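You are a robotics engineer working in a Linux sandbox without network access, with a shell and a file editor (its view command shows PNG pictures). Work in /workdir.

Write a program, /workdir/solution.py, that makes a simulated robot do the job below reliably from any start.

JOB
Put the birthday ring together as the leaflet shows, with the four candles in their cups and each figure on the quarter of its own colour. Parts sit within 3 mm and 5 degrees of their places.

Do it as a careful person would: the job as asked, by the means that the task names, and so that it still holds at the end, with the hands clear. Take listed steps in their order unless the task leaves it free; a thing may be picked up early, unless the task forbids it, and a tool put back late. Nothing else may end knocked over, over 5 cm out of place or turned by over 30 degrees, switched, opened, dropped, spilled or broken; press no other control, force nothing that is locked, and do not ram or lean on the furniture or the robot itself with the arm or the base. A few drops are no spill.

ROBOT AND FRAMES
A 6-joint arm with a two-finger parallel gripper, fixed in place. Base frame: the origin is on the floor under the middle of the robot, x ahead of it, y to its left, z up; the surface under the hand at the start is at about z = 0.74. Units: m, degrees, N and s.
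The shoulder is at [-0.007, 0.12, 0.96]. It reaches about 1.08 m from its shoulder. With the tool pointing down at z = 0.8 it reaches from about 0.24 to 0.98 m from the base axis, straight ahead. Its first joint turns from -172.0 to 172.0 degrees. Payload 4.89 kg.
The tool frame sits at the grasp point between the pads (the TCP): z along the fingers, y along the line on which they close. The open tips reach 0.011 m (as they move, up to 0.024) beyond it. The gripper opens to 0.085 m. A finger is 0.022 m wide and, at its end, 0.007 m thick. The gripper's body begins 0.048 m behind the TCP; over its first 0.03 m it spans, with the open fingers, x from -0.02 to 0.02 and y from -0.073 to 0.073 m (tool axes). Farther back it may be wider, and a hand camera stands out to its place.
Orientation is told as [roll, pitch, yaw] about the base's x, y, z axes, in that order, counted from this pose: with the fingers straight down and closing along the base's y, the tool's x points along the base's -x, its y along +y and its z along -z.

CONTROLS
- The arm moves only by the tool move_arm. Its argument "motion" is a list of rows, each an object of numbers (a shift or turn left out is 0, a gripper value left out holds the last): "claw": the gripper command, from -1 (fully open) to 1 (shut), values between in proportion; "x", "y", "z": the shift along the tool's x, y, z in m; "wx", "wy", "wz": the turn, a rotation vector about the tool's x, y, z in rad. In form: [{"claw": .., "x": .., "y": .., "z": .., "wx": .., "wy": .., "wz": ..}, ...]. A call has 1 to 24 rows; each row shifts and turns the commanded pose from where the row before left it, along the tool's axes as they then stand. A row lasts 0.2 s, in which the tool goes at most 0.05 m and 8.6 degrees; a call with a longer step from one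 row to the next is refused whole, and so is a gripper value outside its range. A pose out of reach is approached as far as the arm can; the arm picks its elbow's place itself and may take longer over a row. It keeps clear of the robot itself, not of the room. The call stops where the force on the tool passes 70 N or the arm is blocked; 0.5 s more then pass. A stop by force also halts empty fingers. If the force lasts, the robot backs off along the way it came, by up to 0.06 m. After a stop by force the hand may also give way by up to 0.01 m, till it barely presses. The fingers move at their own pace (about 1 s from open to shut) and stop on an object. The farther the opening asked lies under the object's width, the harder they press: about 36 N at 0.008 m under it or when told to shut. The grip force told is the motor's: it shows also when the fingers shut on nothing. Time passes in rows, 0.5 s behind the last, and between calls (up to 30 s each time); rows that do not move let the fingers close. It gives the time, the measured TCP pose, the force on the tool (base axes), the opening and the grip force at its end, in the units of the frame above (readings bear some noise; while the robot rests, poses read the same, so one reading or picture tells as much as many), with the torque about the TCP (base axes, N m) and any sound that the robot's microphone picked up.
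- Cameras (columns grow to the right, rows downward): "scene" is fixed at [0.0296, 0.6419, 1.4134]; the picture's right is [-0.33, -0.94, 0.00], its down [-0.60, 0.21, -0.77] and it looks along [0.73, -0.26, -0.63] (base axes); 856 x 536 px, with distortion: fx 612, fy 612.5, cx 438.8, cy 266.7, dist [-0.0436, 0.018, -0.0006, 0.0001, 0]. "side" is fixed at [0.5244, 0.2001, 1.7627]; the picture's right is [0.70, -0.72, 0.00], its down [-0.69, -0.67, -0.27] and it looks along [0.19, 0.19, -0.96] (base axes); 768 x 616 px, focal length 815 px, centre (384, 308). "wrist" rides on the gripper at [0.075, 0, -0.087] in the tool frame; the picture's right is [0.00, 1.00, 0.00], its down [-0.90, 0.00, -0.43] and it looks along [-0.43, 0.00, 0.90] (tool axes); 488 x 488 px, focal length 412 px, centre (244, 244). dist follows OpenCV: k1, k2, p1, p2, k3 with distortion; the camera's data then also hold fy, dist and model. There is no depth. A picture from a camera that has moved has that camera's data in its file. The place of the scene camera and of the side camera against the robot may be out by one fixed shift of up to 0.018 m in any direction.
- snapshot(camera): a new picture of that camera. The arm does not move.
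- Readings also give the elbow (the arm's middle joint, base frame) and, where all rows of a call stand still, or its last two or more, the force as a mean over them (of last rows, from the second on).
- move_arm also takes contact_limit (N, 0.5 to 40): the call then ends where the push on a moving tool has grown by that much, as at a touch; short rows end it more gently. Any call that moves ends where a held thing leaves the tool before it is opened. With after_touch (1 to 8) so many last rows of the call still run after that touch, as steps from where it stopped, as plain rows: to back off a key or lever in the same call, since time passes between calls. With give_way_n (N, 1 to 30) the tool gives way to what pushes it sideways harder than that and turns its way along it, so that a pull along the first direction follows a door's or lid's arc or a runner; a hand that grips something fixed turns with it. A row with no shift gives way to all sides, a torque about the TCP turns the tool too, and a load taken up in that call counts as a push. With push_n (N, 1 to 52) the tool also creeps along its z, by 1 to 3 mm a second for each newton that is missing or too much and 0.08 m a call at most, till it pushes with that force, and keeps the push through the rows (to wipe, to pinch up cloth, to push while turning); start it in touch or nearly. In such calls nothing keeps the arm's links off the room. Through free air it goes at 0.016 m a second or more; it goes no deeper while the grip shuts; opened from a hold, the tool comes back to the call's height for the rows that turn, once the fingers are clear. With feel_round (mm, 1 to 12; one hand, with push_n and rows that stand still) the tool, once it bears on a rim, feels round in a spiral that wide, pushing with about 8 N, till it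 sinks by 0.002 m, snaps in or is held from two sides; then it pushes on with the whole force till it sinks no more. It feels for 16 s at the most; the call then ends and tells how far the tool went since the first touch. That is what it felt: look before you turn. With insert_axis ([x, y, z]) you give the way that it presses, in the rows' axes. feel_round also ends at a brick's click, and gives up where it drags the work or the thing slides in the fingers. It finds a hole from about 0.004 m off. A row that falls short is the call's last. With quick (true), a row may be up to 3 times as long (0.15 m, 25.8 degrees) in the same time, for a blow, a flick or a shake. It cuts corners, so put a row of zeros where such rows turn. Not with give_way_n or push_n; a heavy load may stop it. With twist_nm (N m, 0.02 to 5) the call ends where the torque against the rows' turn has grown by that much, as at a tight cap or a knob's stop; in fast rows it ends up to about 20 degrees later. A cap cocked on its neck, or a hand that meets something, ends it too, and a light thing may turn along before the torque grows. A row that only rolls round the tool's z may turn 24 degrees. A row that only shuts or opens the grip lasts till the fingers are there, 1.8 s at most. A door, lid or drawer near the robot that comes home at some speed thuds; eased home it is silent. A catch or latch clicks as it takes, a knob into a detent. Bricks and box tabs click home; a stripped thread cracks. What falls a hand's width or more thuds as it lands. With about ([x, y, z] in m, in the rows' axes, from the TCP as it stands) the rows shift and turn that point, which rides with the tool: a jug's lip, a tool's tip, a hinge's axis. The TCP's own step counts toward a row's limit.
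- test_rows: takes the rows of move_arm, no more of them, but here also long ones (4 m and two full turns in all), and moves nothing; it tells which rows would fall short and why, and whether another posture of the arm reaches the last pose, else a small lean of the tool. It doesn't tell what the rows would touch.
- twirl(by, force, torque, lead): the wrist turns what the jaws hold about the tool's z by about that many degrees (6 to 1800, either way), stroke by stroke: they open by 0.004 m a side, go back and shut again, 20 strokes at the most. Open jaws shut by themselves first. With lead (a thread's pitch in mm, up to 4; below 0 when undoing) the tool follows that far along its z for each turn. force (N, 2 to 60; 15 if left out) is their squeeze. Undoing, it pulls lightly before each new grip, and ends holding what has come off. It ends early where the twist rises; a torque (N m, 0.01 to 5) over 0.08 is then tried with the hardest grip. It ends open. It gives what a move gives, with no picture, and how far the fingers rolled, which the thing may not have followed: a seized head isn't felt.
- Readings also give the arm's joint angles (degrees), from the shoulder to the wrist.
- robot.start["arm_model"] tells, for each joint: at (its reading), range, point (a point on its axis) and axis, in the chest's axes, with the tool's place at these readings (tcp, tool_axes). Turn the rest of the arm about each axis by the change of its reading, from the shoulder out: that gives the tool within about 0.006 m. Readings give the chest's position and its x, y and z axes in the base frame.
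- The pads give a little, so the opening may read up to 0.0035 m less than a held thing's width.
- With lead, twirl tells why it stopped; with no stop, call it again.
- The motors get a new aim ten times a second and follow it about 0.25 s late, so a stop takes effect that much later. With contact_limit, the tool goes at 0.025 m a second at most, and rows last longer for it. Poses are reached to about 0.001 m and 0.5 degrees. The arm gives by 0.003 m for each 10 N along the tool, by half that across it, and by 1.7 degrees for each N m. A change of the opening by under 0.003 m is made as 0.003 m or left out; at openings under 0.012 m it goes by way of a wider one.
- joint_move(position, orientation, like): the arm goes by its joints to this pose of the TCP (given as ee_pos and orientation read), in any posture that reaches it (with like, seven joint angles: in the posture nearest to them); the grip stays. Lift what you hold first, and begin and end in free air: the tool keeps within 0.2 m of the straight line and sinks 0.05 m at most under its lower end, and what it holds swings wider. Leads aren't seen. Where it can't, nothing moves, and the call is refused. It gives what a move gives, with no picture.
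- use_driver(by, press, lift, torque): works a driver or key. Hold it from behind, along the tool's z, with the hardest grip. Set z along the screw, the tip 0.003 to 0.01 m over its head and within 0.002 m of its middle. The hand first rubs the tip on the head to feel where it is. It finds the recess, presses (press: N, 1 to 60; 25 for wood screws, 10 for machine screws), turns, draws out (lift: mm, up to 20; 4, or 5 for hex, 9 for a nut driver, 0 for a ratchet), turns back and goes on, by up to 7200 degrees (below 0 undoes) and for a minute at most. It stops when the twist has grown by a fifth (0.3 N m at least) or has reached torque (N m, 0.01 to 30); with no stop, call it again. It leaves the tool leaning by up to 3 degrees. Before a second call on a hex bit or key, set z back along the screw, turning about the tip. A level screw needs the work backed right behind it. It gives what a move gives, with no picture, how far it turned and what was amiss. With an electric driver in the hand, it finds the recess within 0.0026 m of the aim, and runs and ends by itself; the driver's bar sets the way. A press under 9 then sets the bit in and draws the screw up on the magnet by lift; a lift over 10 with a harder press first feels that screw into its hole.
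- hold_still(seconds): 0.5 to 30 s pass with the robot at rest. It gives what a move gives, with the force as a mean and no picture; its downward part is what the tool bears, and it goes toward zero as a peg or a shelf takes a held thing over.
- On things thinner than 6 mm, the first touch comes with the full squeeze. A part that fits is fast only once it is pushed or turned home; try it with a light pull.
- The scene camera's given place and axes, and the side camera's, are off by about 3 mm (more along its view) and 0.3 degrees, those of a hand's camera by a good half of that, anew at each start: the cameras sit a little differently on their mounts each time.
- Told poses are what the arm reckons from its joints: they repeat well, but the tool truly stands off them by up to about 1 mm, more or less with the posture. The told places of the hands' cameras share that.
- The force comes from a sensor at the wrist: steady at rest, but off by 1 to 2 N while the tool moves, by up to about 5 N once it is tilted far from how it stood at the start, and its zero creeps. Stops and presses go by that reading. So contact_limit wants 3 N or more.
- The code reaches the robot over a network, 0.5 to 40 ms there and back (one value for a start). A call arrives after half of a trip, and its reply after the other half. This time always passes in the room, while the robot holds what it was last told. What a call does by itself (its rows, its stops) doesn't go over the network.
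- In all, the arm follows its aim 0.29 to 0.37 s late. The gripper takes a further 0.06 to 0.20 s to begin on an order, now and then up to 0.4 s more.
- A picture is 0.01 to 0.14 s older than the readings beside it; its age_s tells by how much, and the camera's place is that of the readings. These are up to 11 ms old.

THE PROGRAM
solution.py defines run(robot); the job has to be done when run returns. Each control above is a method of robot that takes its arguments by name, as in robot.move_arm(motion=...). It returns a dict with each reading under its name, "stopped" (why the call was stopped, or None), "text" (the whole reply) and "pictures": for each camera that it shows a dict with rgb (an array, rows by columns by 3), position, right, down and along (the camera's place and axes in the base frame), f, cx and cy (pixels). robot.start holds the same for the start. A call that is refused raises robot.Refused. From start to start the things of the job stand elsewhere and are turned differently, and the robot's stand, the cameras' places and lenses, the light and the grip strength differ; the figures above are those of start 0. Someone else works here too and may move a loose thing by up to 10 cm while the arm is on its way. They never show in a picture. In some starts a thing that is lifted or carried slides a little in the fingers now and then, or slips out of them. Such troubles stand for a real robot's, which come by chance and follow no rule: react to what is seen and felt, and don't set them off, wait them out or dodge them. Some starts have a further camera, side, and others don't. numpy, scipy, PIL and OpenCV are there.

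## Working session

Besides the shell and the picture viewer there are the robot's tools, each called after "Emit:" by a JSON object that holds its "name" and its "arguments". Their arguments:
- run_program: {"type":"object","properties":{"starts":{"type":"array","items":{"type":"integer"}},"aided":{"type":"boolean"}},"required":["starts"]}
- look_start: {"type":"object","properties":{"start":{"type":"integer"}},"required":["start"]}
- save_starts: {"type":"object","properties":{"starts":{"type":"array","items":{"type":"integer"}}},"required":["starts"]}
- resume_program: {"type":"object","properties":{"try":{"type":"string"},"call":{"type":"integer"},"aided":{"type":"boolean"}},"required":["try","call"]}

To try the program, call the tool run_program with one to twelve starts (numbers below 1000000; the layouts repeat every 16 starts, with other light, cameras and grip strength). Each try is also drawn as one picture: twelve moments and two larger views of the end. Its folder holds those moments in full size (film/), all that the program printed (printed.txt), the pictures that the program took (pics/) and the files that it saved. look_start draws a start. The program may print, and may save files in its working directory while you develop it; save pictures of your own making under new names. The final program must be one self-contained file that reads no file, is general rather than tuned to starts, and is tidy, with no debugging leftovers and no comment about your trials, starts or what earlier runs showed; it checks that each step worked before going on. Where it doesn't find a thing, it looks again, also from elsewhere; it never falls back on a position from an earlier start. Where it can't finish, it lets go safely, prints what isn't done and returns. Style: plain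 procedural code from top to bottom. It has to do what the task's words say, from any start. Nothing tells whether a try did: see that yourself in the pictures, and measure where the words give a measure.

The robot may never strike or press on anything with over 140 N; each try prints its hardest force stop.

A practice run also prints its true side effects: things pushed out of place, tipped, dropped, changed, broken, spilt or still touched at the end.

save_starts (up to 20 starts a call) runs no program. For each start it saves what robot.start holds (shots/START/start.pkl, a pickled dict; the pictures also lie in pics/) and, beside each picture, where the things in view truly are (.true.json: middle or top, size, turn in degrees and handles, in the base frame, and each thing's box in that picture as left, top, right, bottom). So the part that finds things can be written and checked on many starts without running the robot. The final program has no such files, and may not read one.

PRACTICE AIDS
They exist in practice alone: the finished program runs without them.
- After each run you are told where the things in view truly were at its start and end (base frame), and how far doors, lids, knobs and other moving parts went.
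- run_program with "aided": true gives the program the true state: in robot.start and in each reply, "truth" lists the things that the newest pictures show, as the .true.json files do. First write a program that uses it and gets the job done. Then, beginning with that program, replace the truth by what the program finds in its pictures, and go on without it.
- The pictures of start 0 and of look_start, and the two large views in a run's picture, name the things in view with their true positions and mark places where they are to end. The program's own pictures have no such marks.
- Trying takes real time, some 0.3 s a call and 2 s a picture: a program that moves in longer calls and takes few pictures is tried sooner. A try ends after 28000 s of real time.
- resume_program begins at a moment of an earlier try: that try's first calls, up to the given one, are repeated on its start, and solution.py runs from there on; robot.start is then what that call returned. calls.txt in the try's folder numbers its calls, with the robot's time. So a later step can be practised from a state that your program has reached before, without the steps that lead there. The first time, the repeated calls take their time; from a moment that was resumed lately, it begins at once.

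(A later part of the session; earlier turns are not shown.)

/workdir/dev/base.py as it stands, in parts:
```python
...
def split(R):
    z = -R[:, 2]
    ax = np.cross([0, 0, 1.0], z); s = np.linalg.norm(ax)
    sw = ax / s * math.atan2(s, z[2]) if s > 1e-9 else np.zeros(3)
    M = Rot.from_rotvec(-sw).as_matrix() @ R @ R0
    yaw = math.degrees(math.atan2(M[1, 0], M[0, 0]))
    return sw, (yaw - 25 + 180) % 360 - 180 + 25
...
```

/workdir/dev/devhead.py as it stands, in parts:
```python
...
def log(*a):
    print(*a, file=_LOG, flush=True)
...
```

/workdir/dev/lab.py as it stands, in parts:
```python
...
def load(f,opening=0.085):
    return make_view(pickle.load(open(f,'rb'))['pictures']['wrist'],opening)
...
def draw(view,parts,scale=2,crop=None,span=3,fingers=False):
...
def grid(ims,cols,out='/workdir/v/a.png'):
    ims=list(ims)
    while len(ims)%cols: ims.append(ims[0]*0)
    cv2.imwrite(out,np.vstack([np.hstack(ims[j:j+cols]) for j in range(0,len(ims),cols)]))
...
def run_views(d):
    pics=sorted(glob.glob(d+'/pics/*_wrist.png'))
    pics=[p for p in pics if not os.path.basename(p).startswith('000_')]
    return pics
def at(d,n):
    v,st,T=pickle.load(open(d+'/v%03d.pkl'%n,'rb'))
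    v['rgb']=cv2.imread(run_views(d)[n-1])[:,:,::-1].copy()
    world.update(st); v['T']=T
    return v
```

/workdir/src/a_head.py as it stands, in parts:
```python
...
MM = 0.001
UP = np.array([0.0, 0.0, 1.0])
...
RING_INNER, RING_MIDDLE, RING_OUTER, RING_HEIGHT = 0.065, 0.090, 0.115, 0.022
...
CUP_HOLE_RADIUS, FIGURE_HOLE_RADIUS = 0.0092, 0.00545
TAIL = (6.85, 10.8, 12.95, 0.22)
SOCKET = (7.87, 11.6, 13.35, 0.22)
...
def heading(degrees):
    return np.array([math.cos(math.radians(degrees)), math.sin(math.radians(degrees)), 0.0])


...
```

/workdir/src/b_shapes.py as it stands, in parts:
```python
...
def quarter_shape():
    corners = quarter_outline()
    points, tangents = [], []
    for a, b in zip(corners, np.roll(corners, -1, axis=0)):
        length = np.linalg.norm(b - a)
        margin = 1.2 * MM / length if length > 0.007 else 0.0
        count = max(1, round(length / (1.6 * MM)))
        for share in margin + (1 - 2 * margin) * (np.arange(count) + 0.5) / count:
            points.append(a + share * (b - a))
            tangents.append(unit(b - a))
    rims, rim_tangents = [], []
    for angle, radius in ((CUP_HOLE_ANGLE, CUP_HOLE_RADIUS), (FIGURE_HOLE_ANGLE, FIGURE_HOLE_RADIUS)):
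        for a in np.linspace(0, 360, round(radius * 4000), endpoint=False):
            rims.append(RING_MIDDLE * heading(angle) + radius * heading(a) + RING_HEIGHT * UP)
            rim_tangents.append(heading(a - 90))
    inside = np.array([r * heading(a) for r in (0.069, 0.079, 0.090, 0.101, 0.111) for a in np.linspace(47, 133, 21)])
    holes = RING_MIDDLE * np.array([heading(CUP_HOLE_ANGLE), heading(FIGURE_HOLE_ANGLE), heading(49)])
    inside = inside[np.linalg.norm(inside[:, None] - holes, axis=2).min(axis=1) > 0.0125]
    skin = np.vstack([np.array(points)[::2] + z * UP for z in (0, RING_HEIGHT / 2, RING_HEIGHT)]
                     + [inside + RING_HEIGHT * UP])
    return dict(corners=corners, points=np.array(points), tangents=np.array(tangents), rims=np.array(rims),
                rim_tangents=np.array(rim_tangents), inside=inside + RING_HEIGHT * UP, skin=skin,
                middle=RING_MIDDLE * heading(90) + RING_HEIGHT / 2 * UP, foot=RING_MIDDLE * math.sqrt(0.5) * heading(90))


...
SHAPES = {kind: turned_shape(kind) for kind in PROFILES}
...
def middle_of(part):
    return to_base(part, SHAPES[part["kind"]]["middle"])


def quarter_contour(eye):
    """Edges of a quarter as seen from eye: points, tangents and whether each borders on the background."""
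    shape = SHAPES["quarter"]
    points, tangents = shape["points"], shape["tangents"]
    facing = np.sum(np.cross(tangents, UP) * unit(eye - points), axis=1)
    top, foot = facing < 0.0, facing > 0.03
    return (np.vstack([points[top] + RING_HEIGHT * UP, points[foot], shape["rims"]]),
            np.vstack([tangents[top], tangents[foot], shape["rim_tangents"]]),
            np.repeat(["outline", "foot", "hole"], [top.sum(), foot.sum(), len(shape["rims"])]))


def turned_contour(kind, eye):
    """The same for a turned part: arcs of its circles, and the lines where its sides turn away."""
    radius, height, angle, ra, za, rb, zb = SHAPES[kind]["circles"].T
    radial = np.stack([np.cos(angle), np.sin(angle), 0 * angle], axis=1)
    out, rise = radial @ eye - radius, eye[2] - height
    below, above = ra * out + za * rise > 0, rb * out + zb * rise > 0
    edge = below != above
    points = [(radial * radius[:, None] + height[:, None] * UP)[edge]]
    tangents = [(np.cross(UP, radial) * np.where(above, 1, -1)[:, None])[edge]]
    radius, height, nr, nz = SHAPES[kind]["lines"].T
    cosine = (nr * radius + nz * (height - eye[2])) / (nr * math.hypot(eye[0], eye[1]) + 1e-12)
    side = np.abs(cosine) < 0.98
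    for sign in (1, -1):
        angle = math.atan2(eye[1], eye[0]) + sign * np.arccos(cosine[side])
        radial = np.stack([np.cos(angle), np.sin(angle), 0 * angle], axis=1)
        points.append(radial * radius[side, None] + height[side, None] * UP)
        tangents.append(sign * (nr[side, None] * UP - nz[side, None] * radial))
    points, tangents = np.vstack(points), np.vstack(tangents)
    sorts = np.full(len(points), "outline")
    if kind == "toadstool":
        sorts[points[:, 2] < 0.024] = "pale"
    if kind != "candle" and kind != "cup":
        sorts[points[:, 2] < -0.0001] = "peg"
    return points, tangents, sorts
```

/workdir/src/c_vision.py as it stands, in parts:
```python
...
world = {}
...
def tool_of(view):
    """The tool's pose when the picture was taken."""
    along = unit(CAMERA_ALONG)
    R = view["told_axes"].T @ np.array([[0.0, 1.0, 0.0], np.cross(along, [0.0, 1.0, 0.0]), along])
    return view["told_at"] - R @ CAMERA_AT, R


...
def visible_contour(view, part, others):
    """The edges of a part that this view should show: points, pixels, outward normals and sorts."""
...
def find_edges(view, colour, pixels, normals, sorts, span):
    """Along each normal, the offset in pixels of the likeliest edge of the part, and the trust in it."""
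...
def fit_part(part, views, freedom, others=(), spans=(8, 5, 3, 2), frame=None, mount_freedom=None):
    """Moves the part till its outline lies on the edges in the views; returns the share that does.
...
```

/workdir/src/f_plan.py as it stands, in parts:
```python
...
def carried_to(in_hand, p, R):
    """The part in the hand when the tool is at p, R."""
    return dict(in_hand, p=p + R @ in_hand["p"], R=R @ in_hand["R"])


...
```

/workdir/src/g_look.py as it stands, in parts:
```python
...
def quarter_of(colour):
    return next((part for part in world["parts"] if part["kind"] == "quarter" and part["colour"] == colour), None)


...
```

```bash
cd /workdir; grep ^X runs/011_start3/log.txt | tr -s ' ' | cut -c1-200
```

```text
X creep x d [-0.1 -0.2 0. ] [0.1 0. 0. ] err [-0.3 -0.1 0.3] [0.1 0.3 0.1]
X creep x d [0. 0. 0.] [0. 0. 0.] err [-0.6 -0.1 0.3] [0.1 0.3 0.1]
X creep x d [1.1 0.5 0. ] [0. 0. 0.] err [0.2 0.4 0.3] [0.1 0.3 0.1]
X creep x d [0. 0. 0.1] [0. 0. 0.] err [-0.1 0.4 0.4] [0.1 0.3 0.1]
X creep x d [0. 0. 0.] [0. 0. 0.] err [-0.4 0.4 0.4] [0.1 0.3 0.1]
X creep x d [ 0.2 -1.2 -0.3] [0. 0. 0.] err [-0.5 -0.8 0.1] [0.1 0.3 0.1]
X creep x d [1. 0.5 0.1] [0. 0. 0.] err [ 0.2 -0.3 0.2] [0.1 0.3 0.1]
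X creep x d [0. 0. 0.] [0. 0. 0.] err [-0.1 -0.3 0.2] [0.1 0.3 0.1]
X creep y d [0. 0. 0.1] [0. 0. 0.] err [-0.1 -0.6 0.3] [0.1 0.3 0.1]
X creep y d [ 0. 0. -0.1] [0. 0. 0.] err [-0.1 -0.9 0.2] [0.1 0.3 0.1]
X creep y d [-0.4 1.1 0. ] [-0.1 -0. -0. ] err [-0.5 -0.1 0.2] [0. 0.3 0.1]
X creep y d [0. 0. 0.] [0.1 0. 0. ] err [-0.5 -0.4 0.2] [0.1 0.3 0.1]
X creep y d [0. 0. 0.] [0. 0. 0.] err [-0.5 -0.7 0.2] [0.1 0.3 0.1]
X creep y d [0. 0. 0.1] [0. 0. 0.] err [-0.5 -1. 0.3] [0.1 0.3 0.1]
X creep y d [0.6 1.2 0. ] [-0.1 -0. -0. ] err [ 0.1 -0.1 0.3] [0. 0.3 0.1]
X creep y d [0. 0. 0.] [0.1 0. 0. ] err [ 0.1 -0.4 0.3] [0.1 0.3 0.1]
X creep rz d [0. 0. 0.] [0. 0. 0.] err [ 0.1 -0.4 0.3] [ 0.1 0.3 -0.1]
X creep rz d [0. 0. 0.] [0. 0. 0.] err [ 0.1 -0.4 0.3] [ 0.1 0.3 -0.3]
X creep rz d [0. 0. 0.] [-0. 0. 0.5] err [ 0.1 -0.4 0.3] [0.1 0.3 0. ]
X creep rz d [0. 0. 0.] [0. 0. 0.] err [ 0.1 -0.4 0.3] [ 0.1 0.3 -0.2]
X creep rz d [0. 0. 0.] [-0.1 -0.1 0.5] err [ 0.1 -0.4 0.3] [0. 0.3 0.1]
X creep rz d [0. 0. 0.] [0.1 0.1 0. ] err [ 0.1 -0.4 0.3] [ 0.1 0.3 -0.1]
X creep rx d [0. 0. 0.] [0. 0. 0.] err [ 0.1 -0.4 0.3] [-0.1 0.3 -0. ]
X creep rx d [0. 0. 0.] [0. 0. 0.] err [ 0.1 -0.4 0.3] [-0.3 0.3 -0. ]
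X creep rx d [ 0. -0.2 0. ] [ 0.6 -0.3 -0. ] err [ 0.1 -0.6 0.3] [ 0.1 -0. -0.1]
X creep rx d [-0.1 0.1 0. ] [0. 0. 0.] err [ 0. -0.5 0.3] [-0.1 -0. -0.1]
X creep rx d [0.1 0. 0. ] [0.5 0.1 0. ] err [ 0.1 -0.5 0.3] [ 0.2 0.1 -0.1]
X creep rx d [ 0. -0.1 0. ] [0. 0. 0.] err [ 0.1 -0.6 0.3] [-0. 0.1 -0.1]
X down d [ 0.1 -0.1 -6.8] [0. 0. 0.] err [ 0.2 -0.7 -0. ] [-0. 0.1 -0.1]
X down d [-0.9 -0.4 -7. ] [0. 0. 0.] err [-0.7 -1.1 -0.5] [-0. 0.1 -0.1]
X down d [ 0.3 0.2 -6.2] [0. 0. 0.] err [-0.4 -0.9 -0.2] [-0. 0.1 -0.1]
X down d [-0.5 0. -6.5] [0. 0. 0.] err [-0.9 -0.9 -0.2] [-0. 0.1 -0.1]
X wig4 d [-0.1 0.1 -0.1] [-0. 0. 0.2] err [-1. -0.8 -0.3] [-0. 0.1 0.1]
X wig4 d [ 0. -0.1 0.1] [ 0. -0. -0.1] err [-1. -0.9 -0.2] [-0. 0.1 0. ]
X wig4 d [0. 0.3 0.1] [-0. 0. -0.1] err [-1. -0.6 -0.1] [-0. 0.1 -0.1]
X wig4 d [-0.3 0. 0. ] [-0.1 -0. -0.1] err [-1.3 -0.6 -0.1] [-0.1 0.1 -0.1]
X wig4 d [ 0.5 -0.1 0.1] [0. 0. 0.] err [-0.8 -0.7 -0. ] [-0.1 0.1 -0.1]
X wig4 d [-0.2 0.6 0.1] [0. 0. 0.] err [-1. -0.1 0.1] [-0.1 0.1 -0.1]
X wig4 d [ 0.2 -0.4 0.1] [-0. -0. 0.1] err [-0.8 -0.5 0.2] [-0.1 0.1 -0. ]
X wig4 d [-0.2 0.2 0.1] [-0. 0. 0.1] err [-1. -0.3 0.3] [-0.1 0.1 0.1]
X wig4 d [0.1 0.1 0.1] [ 0.1 -0.1 0. ] err [-0.9 -0.2 0.4] [-0. -0. 0.1]
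X wig4 d [-0.2 -0.4 -0.1] [-0.1 -0.1 -0.1] err [-1.1 -0.6 0.3] [-0.1 -0.1 0. ]
X wig8 d [-0.4 0.6 -0.1] [-0. 0. -0.2] err [-1.5 -0. 0.2] [-0.1 -0.1 -0.2]
X wig8 d [ 0.5 -0.1 0. ] [0.3 0.1 0. ] err [-1. -0.1 0.2] [ 0.2 0.1 -0.2]
X wig8 d [-0.5 -0.2 -0.1] [-0. 0. 0.2] err [-1.5 -0.3 0.1] [0.2 0.1 0. ]
X wig8 d [ 0. -0.2 0. ] [-0.1 -0. -0.2] err [-1.5 -0.5 0.1] [ 0.2 0. -0.1]
X wig8 d [ 0.1 -0.2 0.1] [-0.1 -0. 0.1] err [-1.4 -0.7 0.2] [ 0.1 -0. 0. ]
X wig8 d [0.3 0.2 0.1] [-0. 0. 0.1] err [-1.1 -0.5 0.3] [ 0.1 -0. 0.1]
X wig8 d [-0.2 0.1 0. ] [-0.1 0. -0.1] err [-1.3 -0.4 0.3] [-0. -0. 0.1]
X wig8 d [-0.2 -0.3 -0.1] [-0.1 -0.1 -0.1] err [-1.5 -0.7 0.2] [-0.1 -0.1 0. ]
X wig8 d [0.2 0.4 0.1] [-0. 0. -0.2] err [-1.3 -0.3 0.3] [-0.1 -0.1 -0.2]
X wig8 d [ 0.1 -0.3 0.2] [0. 0. 0.3] err [-1.2 -0.6 0.5] [-0.1 -0.1 0.1]
X wig4 still d [-0.4 0.2 0. ] [-0. -0. -0.1] err [-1.6 -0.4 0.5] [-0.1 -0.1 0. ]
X wig4 still d [0.6 0.5 0.1] [-0.1 -0.1 0.1] err [-1. 0.1 0.6] [-0.2 -0.1 0.2]
X wig4 still d [-0.3 0.1 -0.1] [-0.1 0.1 -0.1] err [-1.3 0.2 0.5] [-0.2 -0. 0.1]
X wig4 still d [ 0.2 0.2 -0.4] [ 0.3 0.1 -0.2] err [-1.1 0.4 0.1] [ 0.1 0.1 -0.1]
X wig4 still d [0. 0.2 0. ] [0. 0. 0.] err [-1.1 0.6 0.1] [ 0.1 0.1 -0.1]
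X wig4 still d [-0.5 0. -0.1] [0. 0. 0.1] err [-1.6 0.6 -0. ] [ 0.1 0.1 -0. ]
X wig4 still d [-0.1 -0.1 0.1] [-0.1 -0. -0.1] err [-1.7 0.5 0.1] [ 0. 0. -0.1]
X wig4 still d [ 0.2 -0.5 0.2] [-0.1 0.1 0.1] err [-1.5 -0. 0.3] [-0. 0.1 0. ]
X wig4 still d [-0.5 0.4 0.2] [-0.1 -0.1 0. ] err [-2. 0.4 0.5] [-0.1 0.1 0.1]
X wig4 still d [0.8 0.3 0. ] [0. 0. 0.] err [-1.2 0.7 0.5] [-0.1 0.1 0.1]
```

```bash
cd /workdir; cat > dev/t8.py <<'E'
exec(open('/workdir/dev/lab.py').read())
for d in ('runs/010_start3','runs/010_start13'):
    o=[]
    for f in sorted(glob.glob(d+'/v*.pkl')):
        v,st,T=pickle.load(open(f,'rb'))
        o.append((st['told_at']-st['at'])*1000)
    o=np.array(o); print(d,o.mean(0),o.std(0)); print(np.round(o[18:60:3],1).tolist())
for s in (3,13): print(pickle.load(open('shots/%d/start.pkl'%s,'rb'))['orientation'])
E
python3 dev/t8.py; grep -c . runs/011_start3/calls.txt; sed -n '33,40p' runs/011_start3/calls.txt | cut -c1-600
```

```text
runs/010_start3 [ 0.4216 -0.5104  0.0282] [0.1649 0.169  0.1421]
[[0.2, -0.8, -0.1], [0.5, -0.5, 0.2], [0.3, -0.7, 0.3], [0.0, -0.4, 0.0], [0.2, -0.5, 0.2], [0.3, -0.6, 0.3], [0.3, -0.4, 0.2], [0.6, -0.5, -0.1], [0.4, -0.3, 0.0], [0.5, -0.4, 0.2], [0.8, -0.3, -0.2], [0.4, -0.3, -0.2], [0.4, -0.4, 0.3], [0.2, -0.3, -0.1]]
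runs/010_start13 [ 0.7635 -0.064   0.2309] [0.1721 0.1843 0.186 ]
[[0.5, -0.0, 0.2], [1.0, -0.1, 0.2], [0.8, -0.3, -0.1], [0.5, -0.2, 0.2], [0.5, -0.4, 0.2], [1.0, -0.1, 0.3], [1.1, 0.0, -0.1], [0.8, -0.4, 0.4], [0.8, -0.2, 0.1], [0.8, -0.3, 0.1], [0.6, 0.1, 0.4], [0.9, 0.2, 0.4], [0.8, -0.2, 0.1], [0.8, -0.2, 0.5]]
[0.0, 0.0, 0.0]
[0.0, 0.0, 0.0]
63
33 34.2 s move_arm
34 35.3 s move_arm
35 36.4 s move_arm
36 37.5 s move_arm
37 38.6 s move_arm
38 39.7 s move_arm
39 40.8 s move_arm
40 41.9 s move_arm
```

```bash
cd /workdir
cat > dev/t9.py <<'E'
exec(open('/workdir/dev/lab.py').read())
d=sys.argv[1]; ims=[]
for n in map(int,sys.argv[2].split(',')):
    v=at(d,n)
    if world['held'] is not None: q=carried_to(world['in_hand'],*tool_of(v))
    else: q=min(world['parts'],key=lambda p:np.linalg.norm(middle_of(p)-tool_of(v)[0]-0.03*tool_of(v)[1][:,2]))
    ims.append(draw(v,[q]+[o for o in world['parts'] if o is not q and o is not world['held']][:0],scale=2.5,crop=100,fingers=True))
grid(ims,3)
E
python3 dev/t9.py runs/010_start3 57,58,60,61,84,85; grep -E "stock cup" runs/010_start13/log.txt; grep -n -E "^STEP|picture" runs/010_start3/log.txt | cut -c1-30 | tail -32 | tr '\n' ' '
```

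```text
 stock cup p [0.7568 0.8521 0.7553] tilt 5.5 yaw 152.33 False 0.56 TRUE err [194.9 239.1  -3.8] tilt 0 yaw -47.0
 stock cup p [0.5132 0.5693 0.759 ] tilt 0.0 yaw 117.91 True 0.96 TRUE err [-1.8 -0.7 -0.1] tilt 0 yaw -47.0
 stock cup p [0.56   0.6129 0.759 ] tilt 0.0 yaw 46.03 True 0.97 TRUE err [-2.  -0.1 -0.1] tilt 0 yaw -47.0
 stock cup p [0.4663 0.5257 0.759 ] tilt 0.0 yaw -164.55 True 0.95 TRUE err [-1.7 -0.3 -0.1] tilt 0 yaw -47.0
291: picture 63 295: picture 64 298: picture 65 302: picture 66 312: picture 67 318: picture 68 320:STEP toadstool red toadsto 322: picture 69 326: picture 70 329: picture 71 334: picture 72 348: picture 73 350:STEP beehive yellow beehiv 353: picture 74 357: picture 75 360: picture 76 364: picture 77 378: picture 78 380:STEP spruce green spruce p 382: picture 79 386: picture 80 389: picture 81 393: picture 82 405: picture 83 411: picture 84 413:STEP egg blue egg p [0.393 415: picture 85 419: picture 86 422: picture 87 426: picture 88 438: picture 89 444: picture 90 
```

View /workdir/v/a.png

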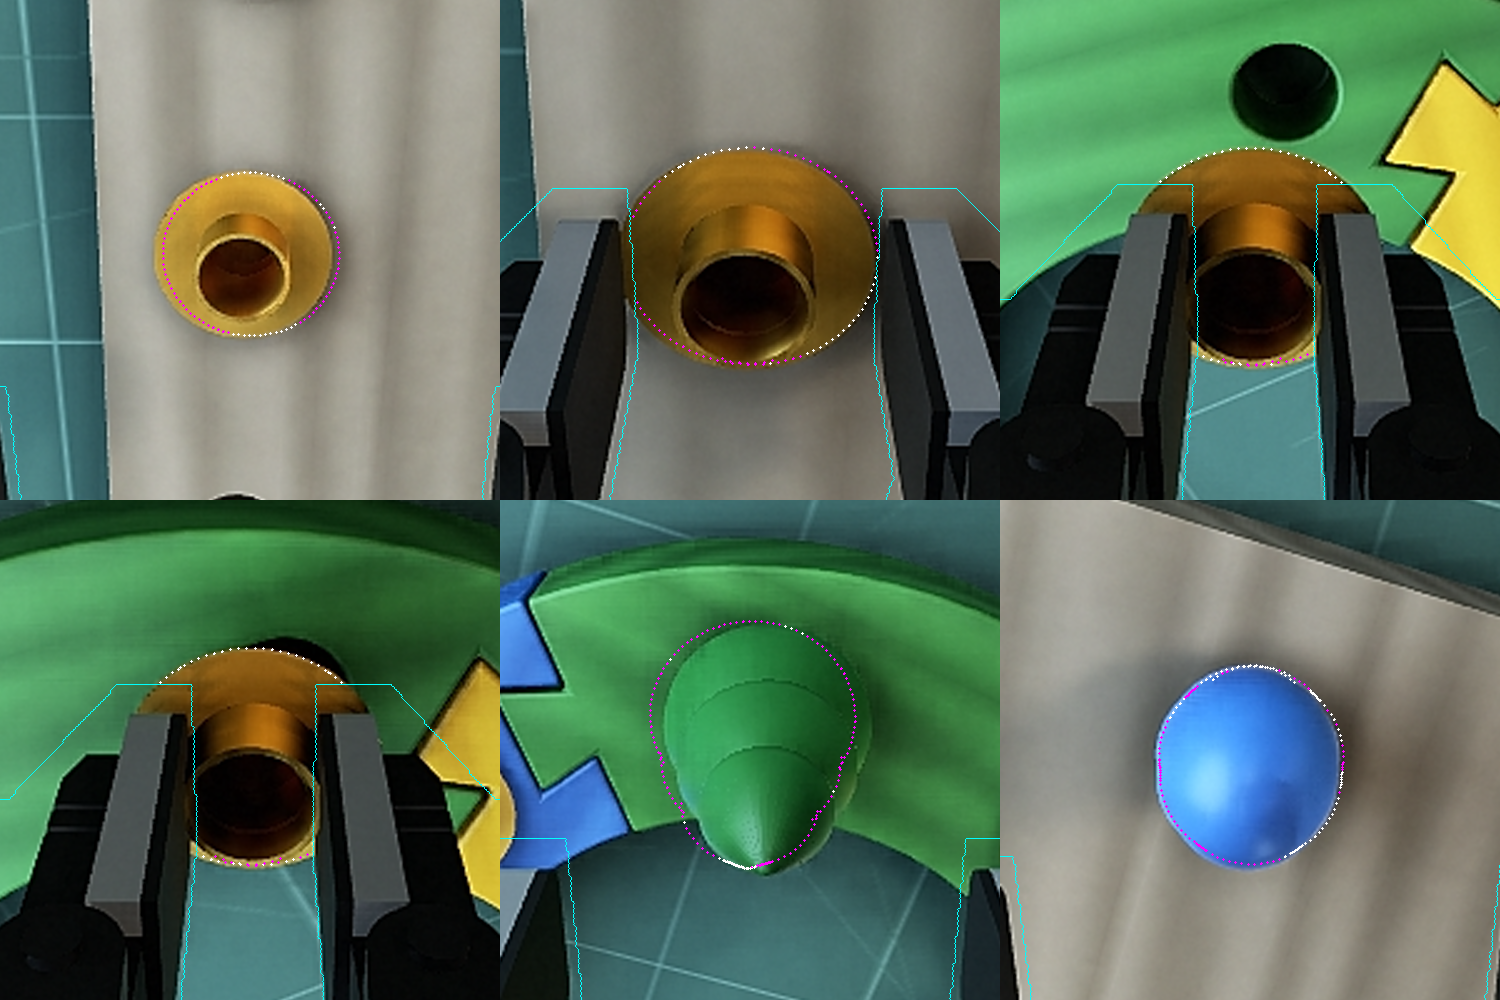

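```bash
cd /workdir; cat > dev/t10.py <<'E'
exec(open('/workdir/dev/lab.py').read())
import re
for d in sys.argv[1:]:
  L=open(d+'/log.txt').read().split('STEP')[1:]
  for blk in L:
    ns=[int(x) for x in re.findall(r' picture (\d+)',blk)]
    if not ns: continue
    print(blk[:22],end=' ')
    for n in ns[:3]:
        v=at(d,n)
        if n==ns[0]:
            kind=blk.split()[0]
            q0=dict(min([p for p in world['parts'] if p['kind']==kind],key=lambda p:np.linalg.norm(middle_of(p)-tool_of(v)[0])))
            fit_part(q0,[v],[3,3,0,0,0,3],[],(12,8,5,3,2,2))
        q=dict(q0); s=fit_part(q,[v],[3,3,3,0,0,3],[],(12,8,5,3,2,2))
        age=json.load(open(run_views(d)[n-1].replace('.png','.json'))).get('age_s')
        print('| %.2f'%s,((middle_of(q)-middle_of(q0))*1000).round(1),age,end=' ')
    print()
E
python3 dev/t10.py runs/010_start3 runs/010_start13
```

```text
 quarter red red quart | 0.92 [-0.  0.  0.] 0.031 | 0.72 [-0.1 -0.  -0.3] 0.035 | 0.76 [-1.5 -0.6 -0.1] 0.022 
 quarter yellow yellow | 0.98 [-0.   0.   0.2] 0.03 | 0.87 [-0.3  0.1  0.1] 0.044 | 0.86 [-0.6  0.   0.3] 0.031 
 quarter green green q | 0.82 [-0.   0.1  0.4] 0.032 | 0.80 [ 0.3 -0.2  0.3] 0.047 | 0.83 [0.2 0.1 0.6] 0.023 
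 quarter blue blue qua | 0.89 [-0.   0.1  0.2] 0.021 | 0.76 [ 0.  -0.2  0.2] 0.026 | 0.86 [ 0.2 -0.   0.4] 0.046 
 cup red cup p [0.5912 | 1.00 [-0.4 -0.4  1.5] 0.038 | 0.98 [-0.2 -0.3  1.8] 0.034 | 0.92 [-0.6  0.2  1.6] 0.044 
 cup yellow cup p [0.5 | 1.00 [-0.6 -0.3  2.1] 0.029 | 0.99 [-0.6 -0.5  1.9] 0.049 | 1.00 [-0.3 -0.5  1.5] 0.025 
 cup green cup p [0.54 | 1.00 [-0.4 -0.5  1.7] 0.048 | 0.97 [-0.  -0.9  1.9] 0.044 | 0.98 [-0.5 -0.2  1.8] 0.044 
 cup blue cup p [0.497 | 1.00 [-0.4 -0.4  1.7] 0.047 | 1.00 [ 0.  -0.5  1.8] 0.044 | 0.94 [-0.  -0.2  1.5] 0.044 
 toadstool red toadsto | 0.93 [ 0. -0. -0.] 0.037 | 0.84 [-0.8 -0.3  1.6] 0.033 | 0.81 [-0.7 -0.4  1.7] 0.045 
 beehive yellow beehiv | 0.85 [-0.8 -0.9  2.2] 0.038 | 0.93 [-0.6 -0.8  1.9] 0.035 | 0.85 [-0.4 -0.7  1.7] 0.037 
 spruce green spruce p | 0.96 [-0.7 -0.1  1.2] 0.046 | 0.81 [-1.3 -0.4  2.3] 0.043 | 0.68 [-1.7  0.3  2.4] 0.034 
 egg blue egg p [0.393 | 0.92 [-0.2 -0.3  1.2] 0.031 | 0.91 [-0.2 -0.5  1.9] 0.018 | 0.59 [-1.6 -0.3  2.6] 0.019 
 quarter red red quart | 0.92 [ 0.1 -0.1 -1.3] 0.092 | 0.72 [-0.   0.  -1.1] 0.092 | 0.75 [-0.7 -0.2 -0.9] 0.076 
 quarter yellow yellow | 0.96 [-0.2  0.1  0.4] 0.079 | 0.79 [-0.6  0.4  0.1] 0.078 | 0.82 [-2.1 -0.9  0.3] 0.091 
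 quarter green green q | 0.75 [-0.1  0.2  0.6] 0.08 | 0.76 [-0.6  0.2  0.5] 0.08 | 0.77 [-2.  -1.3  0.4] 0.096 
 quarter blue blue qua | 0.83 [-0.1  0.1  0.2] 0.079 | 0.69 [-0.4  0.5  0.3] 0.078 | 0.82 [0.3 1.1 0.5] 0.104 
 cup red cup p [0.5606 | 1.00 [-0.4 -0.4  1.4] 0.095 | 0.97 [-0.3 -0.4  1.2] 0.088 | 0.98 [-0.2  0.2  0.6] 0.095 
 cup yellow cup p [0.5 | 1.00 [-0.3 -0.4  1.3] 0.089 | 0.99 [-0.3 -0.3  1.2] 0.079 | 0.96 [-0.1  0.4  0.4] 0.085 
 cup green cup p [0.46 | 1.00 [-0.3 -0.4  1.5] 0.083 | 1.00 [-0.5  0.1  1. ] 0.076 | 0.98 [ 0.3 -0.1  0.6] 0.093 
```

```bash
cd /workdir; cat > dev/t11.py <<'E'
exec(open('/workdir/dev/lab.py').read())
import re
for d in sys.argv[1:]:
    L=open(d+'/log.txt').read()
    blk=L.split('calibrated')[0]
    ns=[int(x) for x in re.findall(r' picture (\d+)',blk)][-7:]
    vs=[at(d,n) for n in ns]
    for zf in (0,5):
        world['mount']=np.zeros(6)
        q=dict(quarter_of('red'))
        s=fit_part(q,vs,[5,5,zf,0,0,5],[],spans=(14,10,8,5,3,3,2,2,2),mount_freedom=[4,4,4,.3,.3,.3])
        print(d,zf,'%.2f'%s,q['p'],world['mount'][:3]*1000,np.degrees(world['mount'][3:]))
v=at('runs/010_start3',31)
E
python3 dev/t11.py runs/010_start3 runs/010_start13 runs/008_start13; python3 - <<'E'
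import cv2,glob,numpy as np
P=sorted(glob.glob('/workdir/runs/010_start3/pics/*_wrist.png'))
P=[p for p in P if '/000_' not in p]
import re
L=open('/workdir/runs/010_start3/log.txt').read()
b=L.split('STEP quarter green')[1]
ns=[int(x) for x in re.findall(r' picture (\d+)',b)]
ims=[cv2.resize(cv2.imread(P[n-1])[:250],None,fx=2.6,fy=2.6,interpolation=cv2.INTER_CUBIC) for n in (ns[1],ns[3])]
cv2.imwrite('/workdir/v/a.png',np.vstack(ims))
E
```

```text
runs/010_start3 0 0.94 [0.5134 0.3345 0.74  ] [ 1.518   1.9294 -0.0643] [ 0.1874 -0.0491 -0.0489]
runs/010_start3 5 0.93 [0.5133 0.3345 0.7396] [1.6315 1.8671 0.4089] [ 0.2134 -0.0703 -0.0398]
runs/010_start13 0 0.91 [0.5658 0.3631 0.74  ] [ 0.2     1.3255 -1.3891] [ 0.0475  0.0018 -0.0173]
runs/010_start13 5 0.92 [0.5659 0.3629 0.7388] [ 0.3689  1.1378 -0.2381] [ 0.1469 -0.037  -0.0843]
runs/008_start13 0 0.94 [0.5651 0.3617 0.74  ] [ 0.0533  1.4768 -1.3799] [ 0.1349  0.0411 -0.0156]
runs/008_start13 5 0.92 [0.5651 0.3616 0.7392] [ 0.55    1.1715 -0.5696] [ 0.1185 -0.0956 -0.0551]
```

View /workdir/v/a.png

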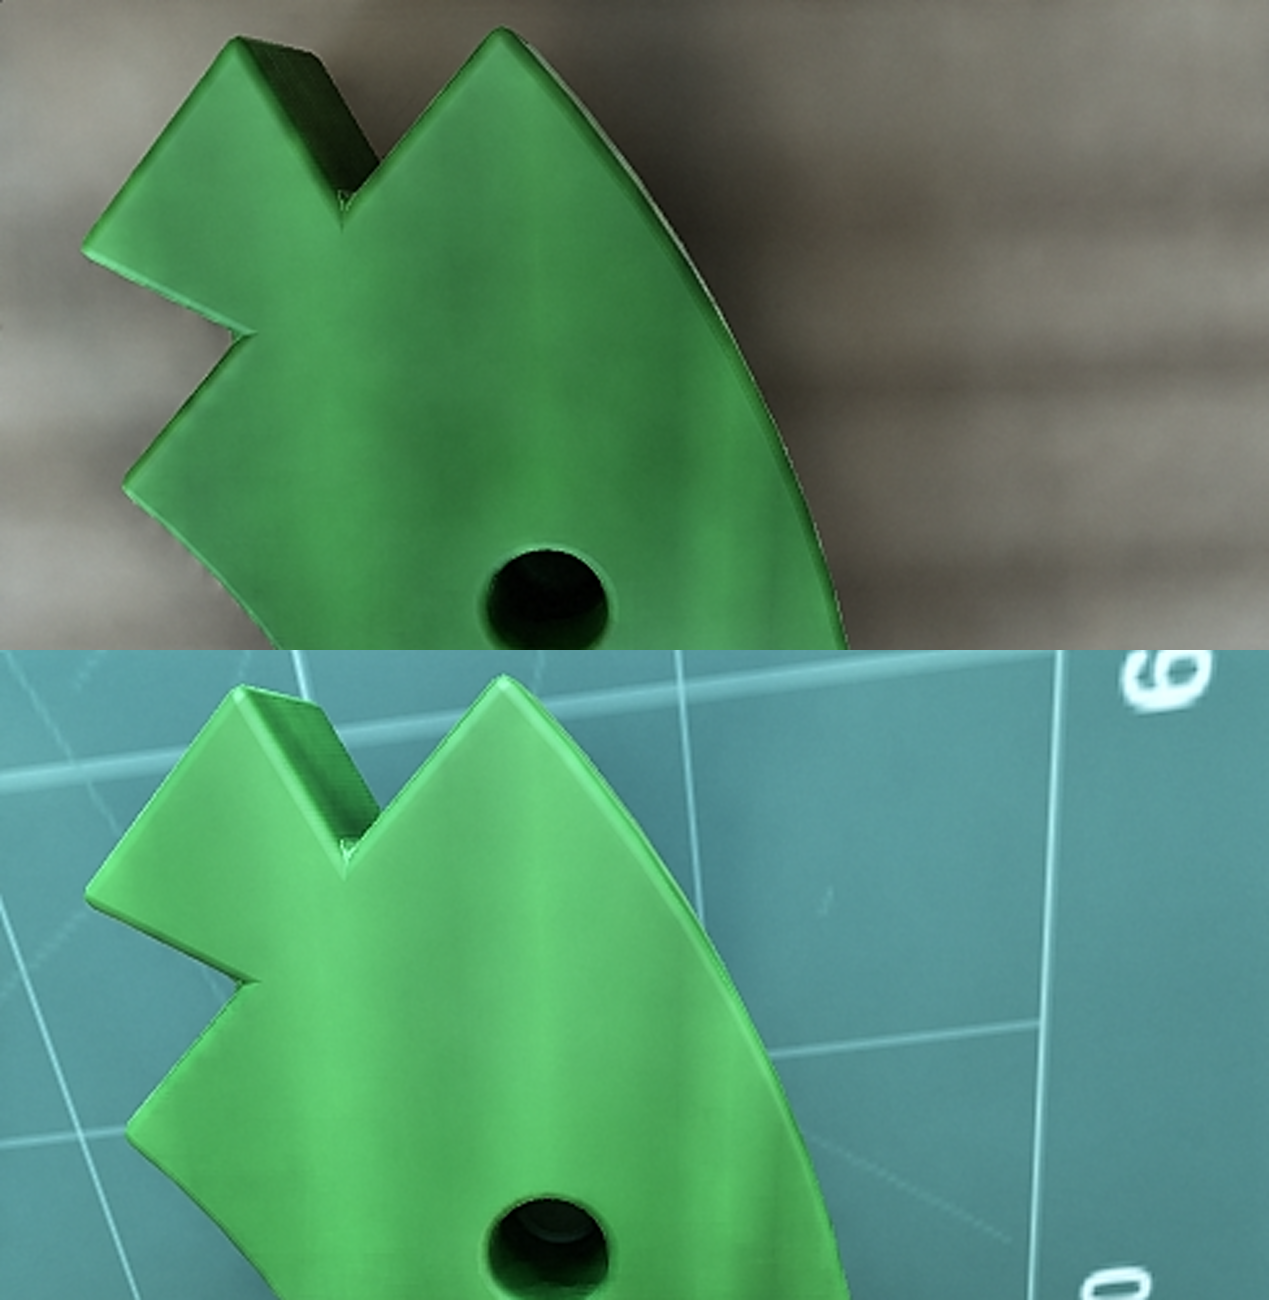

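```bash
cd /workdir; python3 - <<'E'
s=open('src/a_head.py').read()
s=s.replace('''TAIL = (6.85''','''EDGE_BEVEL, HOLE_BEVEL, CUP_BORE = 0.0011, 0.0006, 0.0071
TAIL = (6.85''')
open('src/a_head.py','w').write(s)
s=open('src/b_shapes.py').read()
s=s.replace("radius * heading(a) + RING_HEIGHT * UP)","radius * heading(a) + (RING_HEIGHT - HOLE_BEVEL) * UP)")
s=s.replace('''np.vstack([points[top] + RING_HEIGHT * UP, points[foot], shape["rims"]])''','''np.vstack([points[top] + (RING_HEIGHT - EDGE_BEVEL) * UP, points[foot] + EDGE_BEVEL * UP, shape["rims"]])''')
s=s.replace('''        sorts[points[:, 2] < -0.0001] = "peg"
''','''        sorts[points[:, 2] < -0.0001] = "peg"
    if kind == "cup" and eye[2] > 0.4 * np.linalg.norm(eye):
        radial = np.array([heading(a) for a in range(0, 360, 9)])
        points = np.vstack([points, CUP_BORE * radial + SHAPES[kind]["profile"][-1, 1] * UP])
        tangents, sorts = np.vstack([tangents, np.cross(radial, UP)]), np.append(sorts, ["hole"] * len(radial))
''')
open('src/b_shapes.py','w').write(s)
E
cat > dev/t10.py <<'E'
exec(open('/workdir/dev/lab.py').read())
import re
for d in sys.argv[1:]:
  T=open(d+'/log.txt').read()
  ns=[int(x) for x in re.findall(r' picture (\d+)',T.split('calibrated')[0])][-7:]
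  vs=[at(d,n) for n in ns]; world['mount']=np.zeros(6); q=dict(quarter_of('red'))
  s=fit_part(q,vs,[5,5,0,0,0,5],[],spans=(14,10,8,5,3,3,2,2,2),mount_freedom=[2,2,2,.2,.2,.2]); M=world['mount'].copy()
  print(d,s,M[:3]*1000,np.degrees(M[3:]))
  for blk in T.split('STEP')[1:]:
    ns=[int(x) for x in re.findall(r' picture (\d+)',blk)]
    if not ns: continue
    print(blk[:16],end=' '); vs=[]
    for n in ns[:3]:
        v=at(d,n); world['mount']=M; vs.append(v); R=tool_of(v)[1]
        if n==ns[0]:
            kind=blk.split()[0]
            q0=dict(min([p for p in world['parts'] if p['kind']==kind],key=lambda p:np.linalg.norm(middle_of(p)-tool_of(v)[0])))
            fit_part(q0,[v],[3,3,0,0,0,3],[],(12,8,5,3,2,2))
        q=dict(q0); s=fit_part(q,[v],[3,3,3,0,0,3],[],(12,8,5,3,2,2))
        print('| %.2f'%s,((middle_of(q)-middle_of(q0))@R*1000).round(1),end=' ')
    q=dict(q0); s=fit_part(q,vs[:2],[2,2,1,0,0,2],[],(8,5,3,2,2)); print('|| %.2f'%s,((middle_of(q)-middle_of(q0))@R*1000).round(1))
E
python3 dev/t10.py runs/010_start3 runs/010_start13
```

```text
runs/010_start3 0.9753623188405797 [1.5374 1.3005 1.3956] [ 0.0845 -0.0463 -0.0158]
 quarter red red | 0.93 [ 0.1  0.  -0.2] | 0.82 [ 0.  -0.1 -0.1] | 0.84 [ 0.4 -1.4 -0.2] || 0.90 [ 0.  -0.  -0.1]
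 quarter yellow  | 0.99 [-0.  -0.   0.1] | 0.90 [ 0.3 -0.1  0.1] | 0.87 [ 0.3 -0.4 -0.1] || 0.89 [-0.  -0.   0.2]
 quarter green g | 0.87 [ 0.   0.  -0.1] | 0.89 [-0.4  0.   0.1] | 0.82 [-0.2  0.1 -0. ] || 0.86 [-0.2  0.1  0.1]
 quarter blue bl | 0.94 [-0.  -0.   0.1] | 0.82 [-0.3 -0.1  0.1] | 0.89 [-0.2  0.1  0. ] || 0.91 [-0.2 -0.1  0.2]
 cup red cup p [ | 0.89 [ 0.1  0.  -0.3] | 0.79 [-0.  -0.  -0.6] | 0.75 [-0.   0.6 -0.6] || 0.84 [ 0.2 -0.  -0.8]
 cup yellow cup  | 0.93 [ 0.4  0.  -0.9] | 0.85 [ 0.5 -0.2 -0.6] | 0.81 [ 0.4 -0.3 -0.6] || 0.91 [ 0.2 -0.1 -0.2]
 cup green cup p | 0.88 [ 0.2 -0.  -0.5] | 0.80 [ 0.3 -0.5 -0.7] | 0.78 [ 0.2  0.3 -0.7] || 0.84 [ 0.  -0.4 -0.3]
 cup blue cup p  | 0.91 [ 0.2  0.  -0.5] | 0.84 [ 0.1 -0.4 -0.6] | 0.77 [-0.  -0.  -0.5] || 0.86 [ 0.  -0.3 -0.5]
 toadstool red t | 0.90 [-0.1 -0.   0.6] | 0.84 [ 0.5 -0.  -0.3] | 0.77 [ 0.6 -0.2 -0.4] || 0.92 [ 0.1 -0.   0.1]
 beehive yellow  | 0.86 [ 0.5  0.  -1. ] | 0.91 [ 0.3 -0.1 -0.5] | 0.87 [ 0.1 -0.1 -0.4] || 0.88 [ 0.3 -0.  -0.6]
 spruce green sp | 0.93 [ 0.1 -0.  -0.1] | 0.80 [ 0.6 -0.2 -0.9] | 0.66 [ 0.7  0.7 -1.1] || 0.85 [ 0.3 -0.1 -0.7]
 egg blue egg p  | 0.99 [ 0.1 -0.  -0.5] | 0.91 [ 0.1 -0.  -0.5] | 0.62 [ 0.7  1.2 -1.3] || 0.93 [ 0.1 -0.  -0.5]
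runs/010_start13 0.9595484477892756 [ 0.1904  1.253  -0.0379] [ 0.1335  0.006  -0.0277]
 quarter red red | 0.96 [ 0.  0. -0.] | 0.77 [ 0.1 -0.  -0.3] | 0.80 [ 0.2 -0.8 -0.4] || 0.88 [ 0.1  0.  -0.2]
 quarter yellow  | 0.98 [ 0.   0.  -0.1] | 0.82 [ 0.3 -0.2 -0. ] | 0.82 [ 0.4 -2.1 -0.3] || 0.90 [ 0.3 -0.1 -0.3]
 quarter green g | 0.80 [ 0.1  0.1 -0.3] | 0.86 [ 0.3 -0.4 -0.2] | 0.85 [ 0.2 -2.5 -0.2] || 0.76 [ 0.2 -0.4 -0.1]
 quarter blue bl | 0.88 [-0.1 -0.   0.1] | 0.76 [ 0.3  0.  -0.1] | 0.86 [ 0.3  1.  -0.3] || 0.81 [ 0.2 -0.  -0.1]
 cup red cup p [ | 0.99 [ 0.1 -0.  -0.2] | 0.78 [-0.1 -0.1 -0. ] | 0.80 [-0.3  0.3  0. ] || 0.89 [ 0.  -0.1 -0.1]
 cup yellow cup  | 1.00 [ 0.1 -0.  -0.1] | 0.79 [-0. -0. -0.] | 0.73 [-0.4  0.3  0.3] || 0.90 [ 0.  -0.  -0.1]
 cup green cup p | 0.99 [ 0.1 -0.  -0.3] | 0.80 [-0.3  0.4  0.2] | 0.74 [-0.5 -0.   0.3] || 0.86 [ 0.1  0.  -0.3]
```

```bash
cd /workdir; cat > dev/t12.py <<'E'
exec(open('/workdir/dev/lab.py').read())
import re
ims=[]
for d,M,nn in (('runs/010_start3',[1.5374,1.3005,1.3956,0.0845,-0.0463,-0.0158],(57,58,62)),('runs/010_start13',[0.1904,1.253,-0.0379,0.1335,0.006,-0.0277],(46,47,50))):
  M=np.r_[np.array(M[:3])*MM,np.radians(M[3:])]
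  for n in nn:
    v=at(d,n); world['mount']=M
    q=dict(min([p for p in world['parts'] if p['kind']=='cup'],key=lambda p:np.linalg.norm(middle_of(p)-tool_of(v)[0])))
    s=fit_part(q,[v],[3,3,2,0,0,3],[],(12,8,5,3,2,2))
    pts,px,nr,so=visible_contour(v,q,[]); m,t=find_edges(v,'yellow',px,nr,so,4)
    print(d,n,round(s,2),m[so=='hole'].round(1),t[so=='hole'].round(1)[::4])
    ims.append(draw(v,[q],scale=4.5,crop=55))
grid(ims,3)
E
python3 dev/t12.py
```

```text
runs/010_start3 57 0.88 [-0.8 -0.7 -0.7 -0.6 -0.4 -0.   0.2  0.6  0.6  0.6  0.5  0.4  0.  -0.3 -0.8 -1.  -1.1 -1.2 -1.3 -1.3 -1.3 -1.3 -1.4 -1.5 -1.5 -1.4 -1.5 -1.5 -1.5 -1.5 -1.4
 -1.4 -1.3 -1.4 -1.  -1.  -1.1 -1.  -0.9 -0.9] [1. 1. 1. 1. 1. 1. 1. 1. 1. 1.]
runs/010_start3 58 0.78 [-0.9 -0.7 -0.8 -0.5 -0.4 -0.1  0.7  1.2  1.4  1.2  1.2  1.  -0.6 -1.  -1.2 -1.8 -2.  -1.9 -2.  -2.2 -2.1 -2.3 -2.3 -2.4 -2.5 -2.4 -2.5 -2.3 -2.2 -2.  -1.6
 -2.  -2.  -2.  -1.8 -1.6 -1.5 -1.3 -1.2 -1. ] [1. 1. 1. 1. 1. 1. 1. 1. 1. 1.]
runs/010_start3 62 0.94 [-0.7 -0.5 -0.4 -0.5 -0.6 -0.5 -0.6 -0.7 -0.5 -0.4 -0.6 -0.7 -1.1 -1.  -0.9 -0.7 -0.8 -1.  -1.2 -1.  -1.2 -1.1 -1.2 -1.2 -1.5 -1.4 -1.4 -1.5 -1.4 -1.3 -1.2
 -1.4 -1.4 -1.  -1.  -0.9 -0.8 -0.7 -0.6 -0.6] [1. 1. 1. 1. 1. 1. 1. 1. 1. 1.]
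runs/010_start13 46 0.99 [-0.8 -0.7 -0.7 -0.8 -0.5 -0.2 -0.   0.6  0.9  1.   1.   0.9  0.6  0.3 -0.3 -0.5 -0.6 -0.7 -0.4 -0.5 -0.8 -0.8 -0.8 -0.5 -0.8 -0.8 -1.  -1.1 -1.  -1.  -1.
 -1.1 -1.1 -1.3 -1.1 -1.1 -1.  -1.  -0.9 -0.8] [1. 1. 1. 1. 1. 1. 1. 1. 1. 1.]
runs/010_start13 47 0.78 [-0.9 -0.9 -0.7 -0.7 -0.4  0.1  1.1  1.5  1.7  1.6  1.6  1.  -0.  -0.6 -1.1 -1.4 -1.5 -1.7 -1.6 -1.8 -1.8 -1.9 -2.  -1.9 -2.  -2.4 -2.  -1.6 -1.6 -1.9 -1.9
 -1.8 -1.9 -1.8 -1.9 -1.7 -1.4 -1.3 -1.1 -0.9] [1. 1. 1. 1. 1. 1. 1. 1. 1. 1.]
runs/010_start13 50 1.0 [-0.9 -1.  -1.1 -0.7 -0.4 -0.4 -0.7 -1.  -1.1 -1.1 -1.1 -0.9 -0.4  0.2  0.5  0.9  0.9  0.9  0.9  0.8 -0.2 -0.4 -0.5 -0.4 -0.4 -0.4 -0.4 -0.5 -0.4 -0.6 -0.8
 -0.8 -0.9 -0.7 -0.8 -0.8 -0.9 -0.8 -0.9 -0.9] [1. 1. 1. 1. 1. 1. 1. 1. 1. 1.]
```

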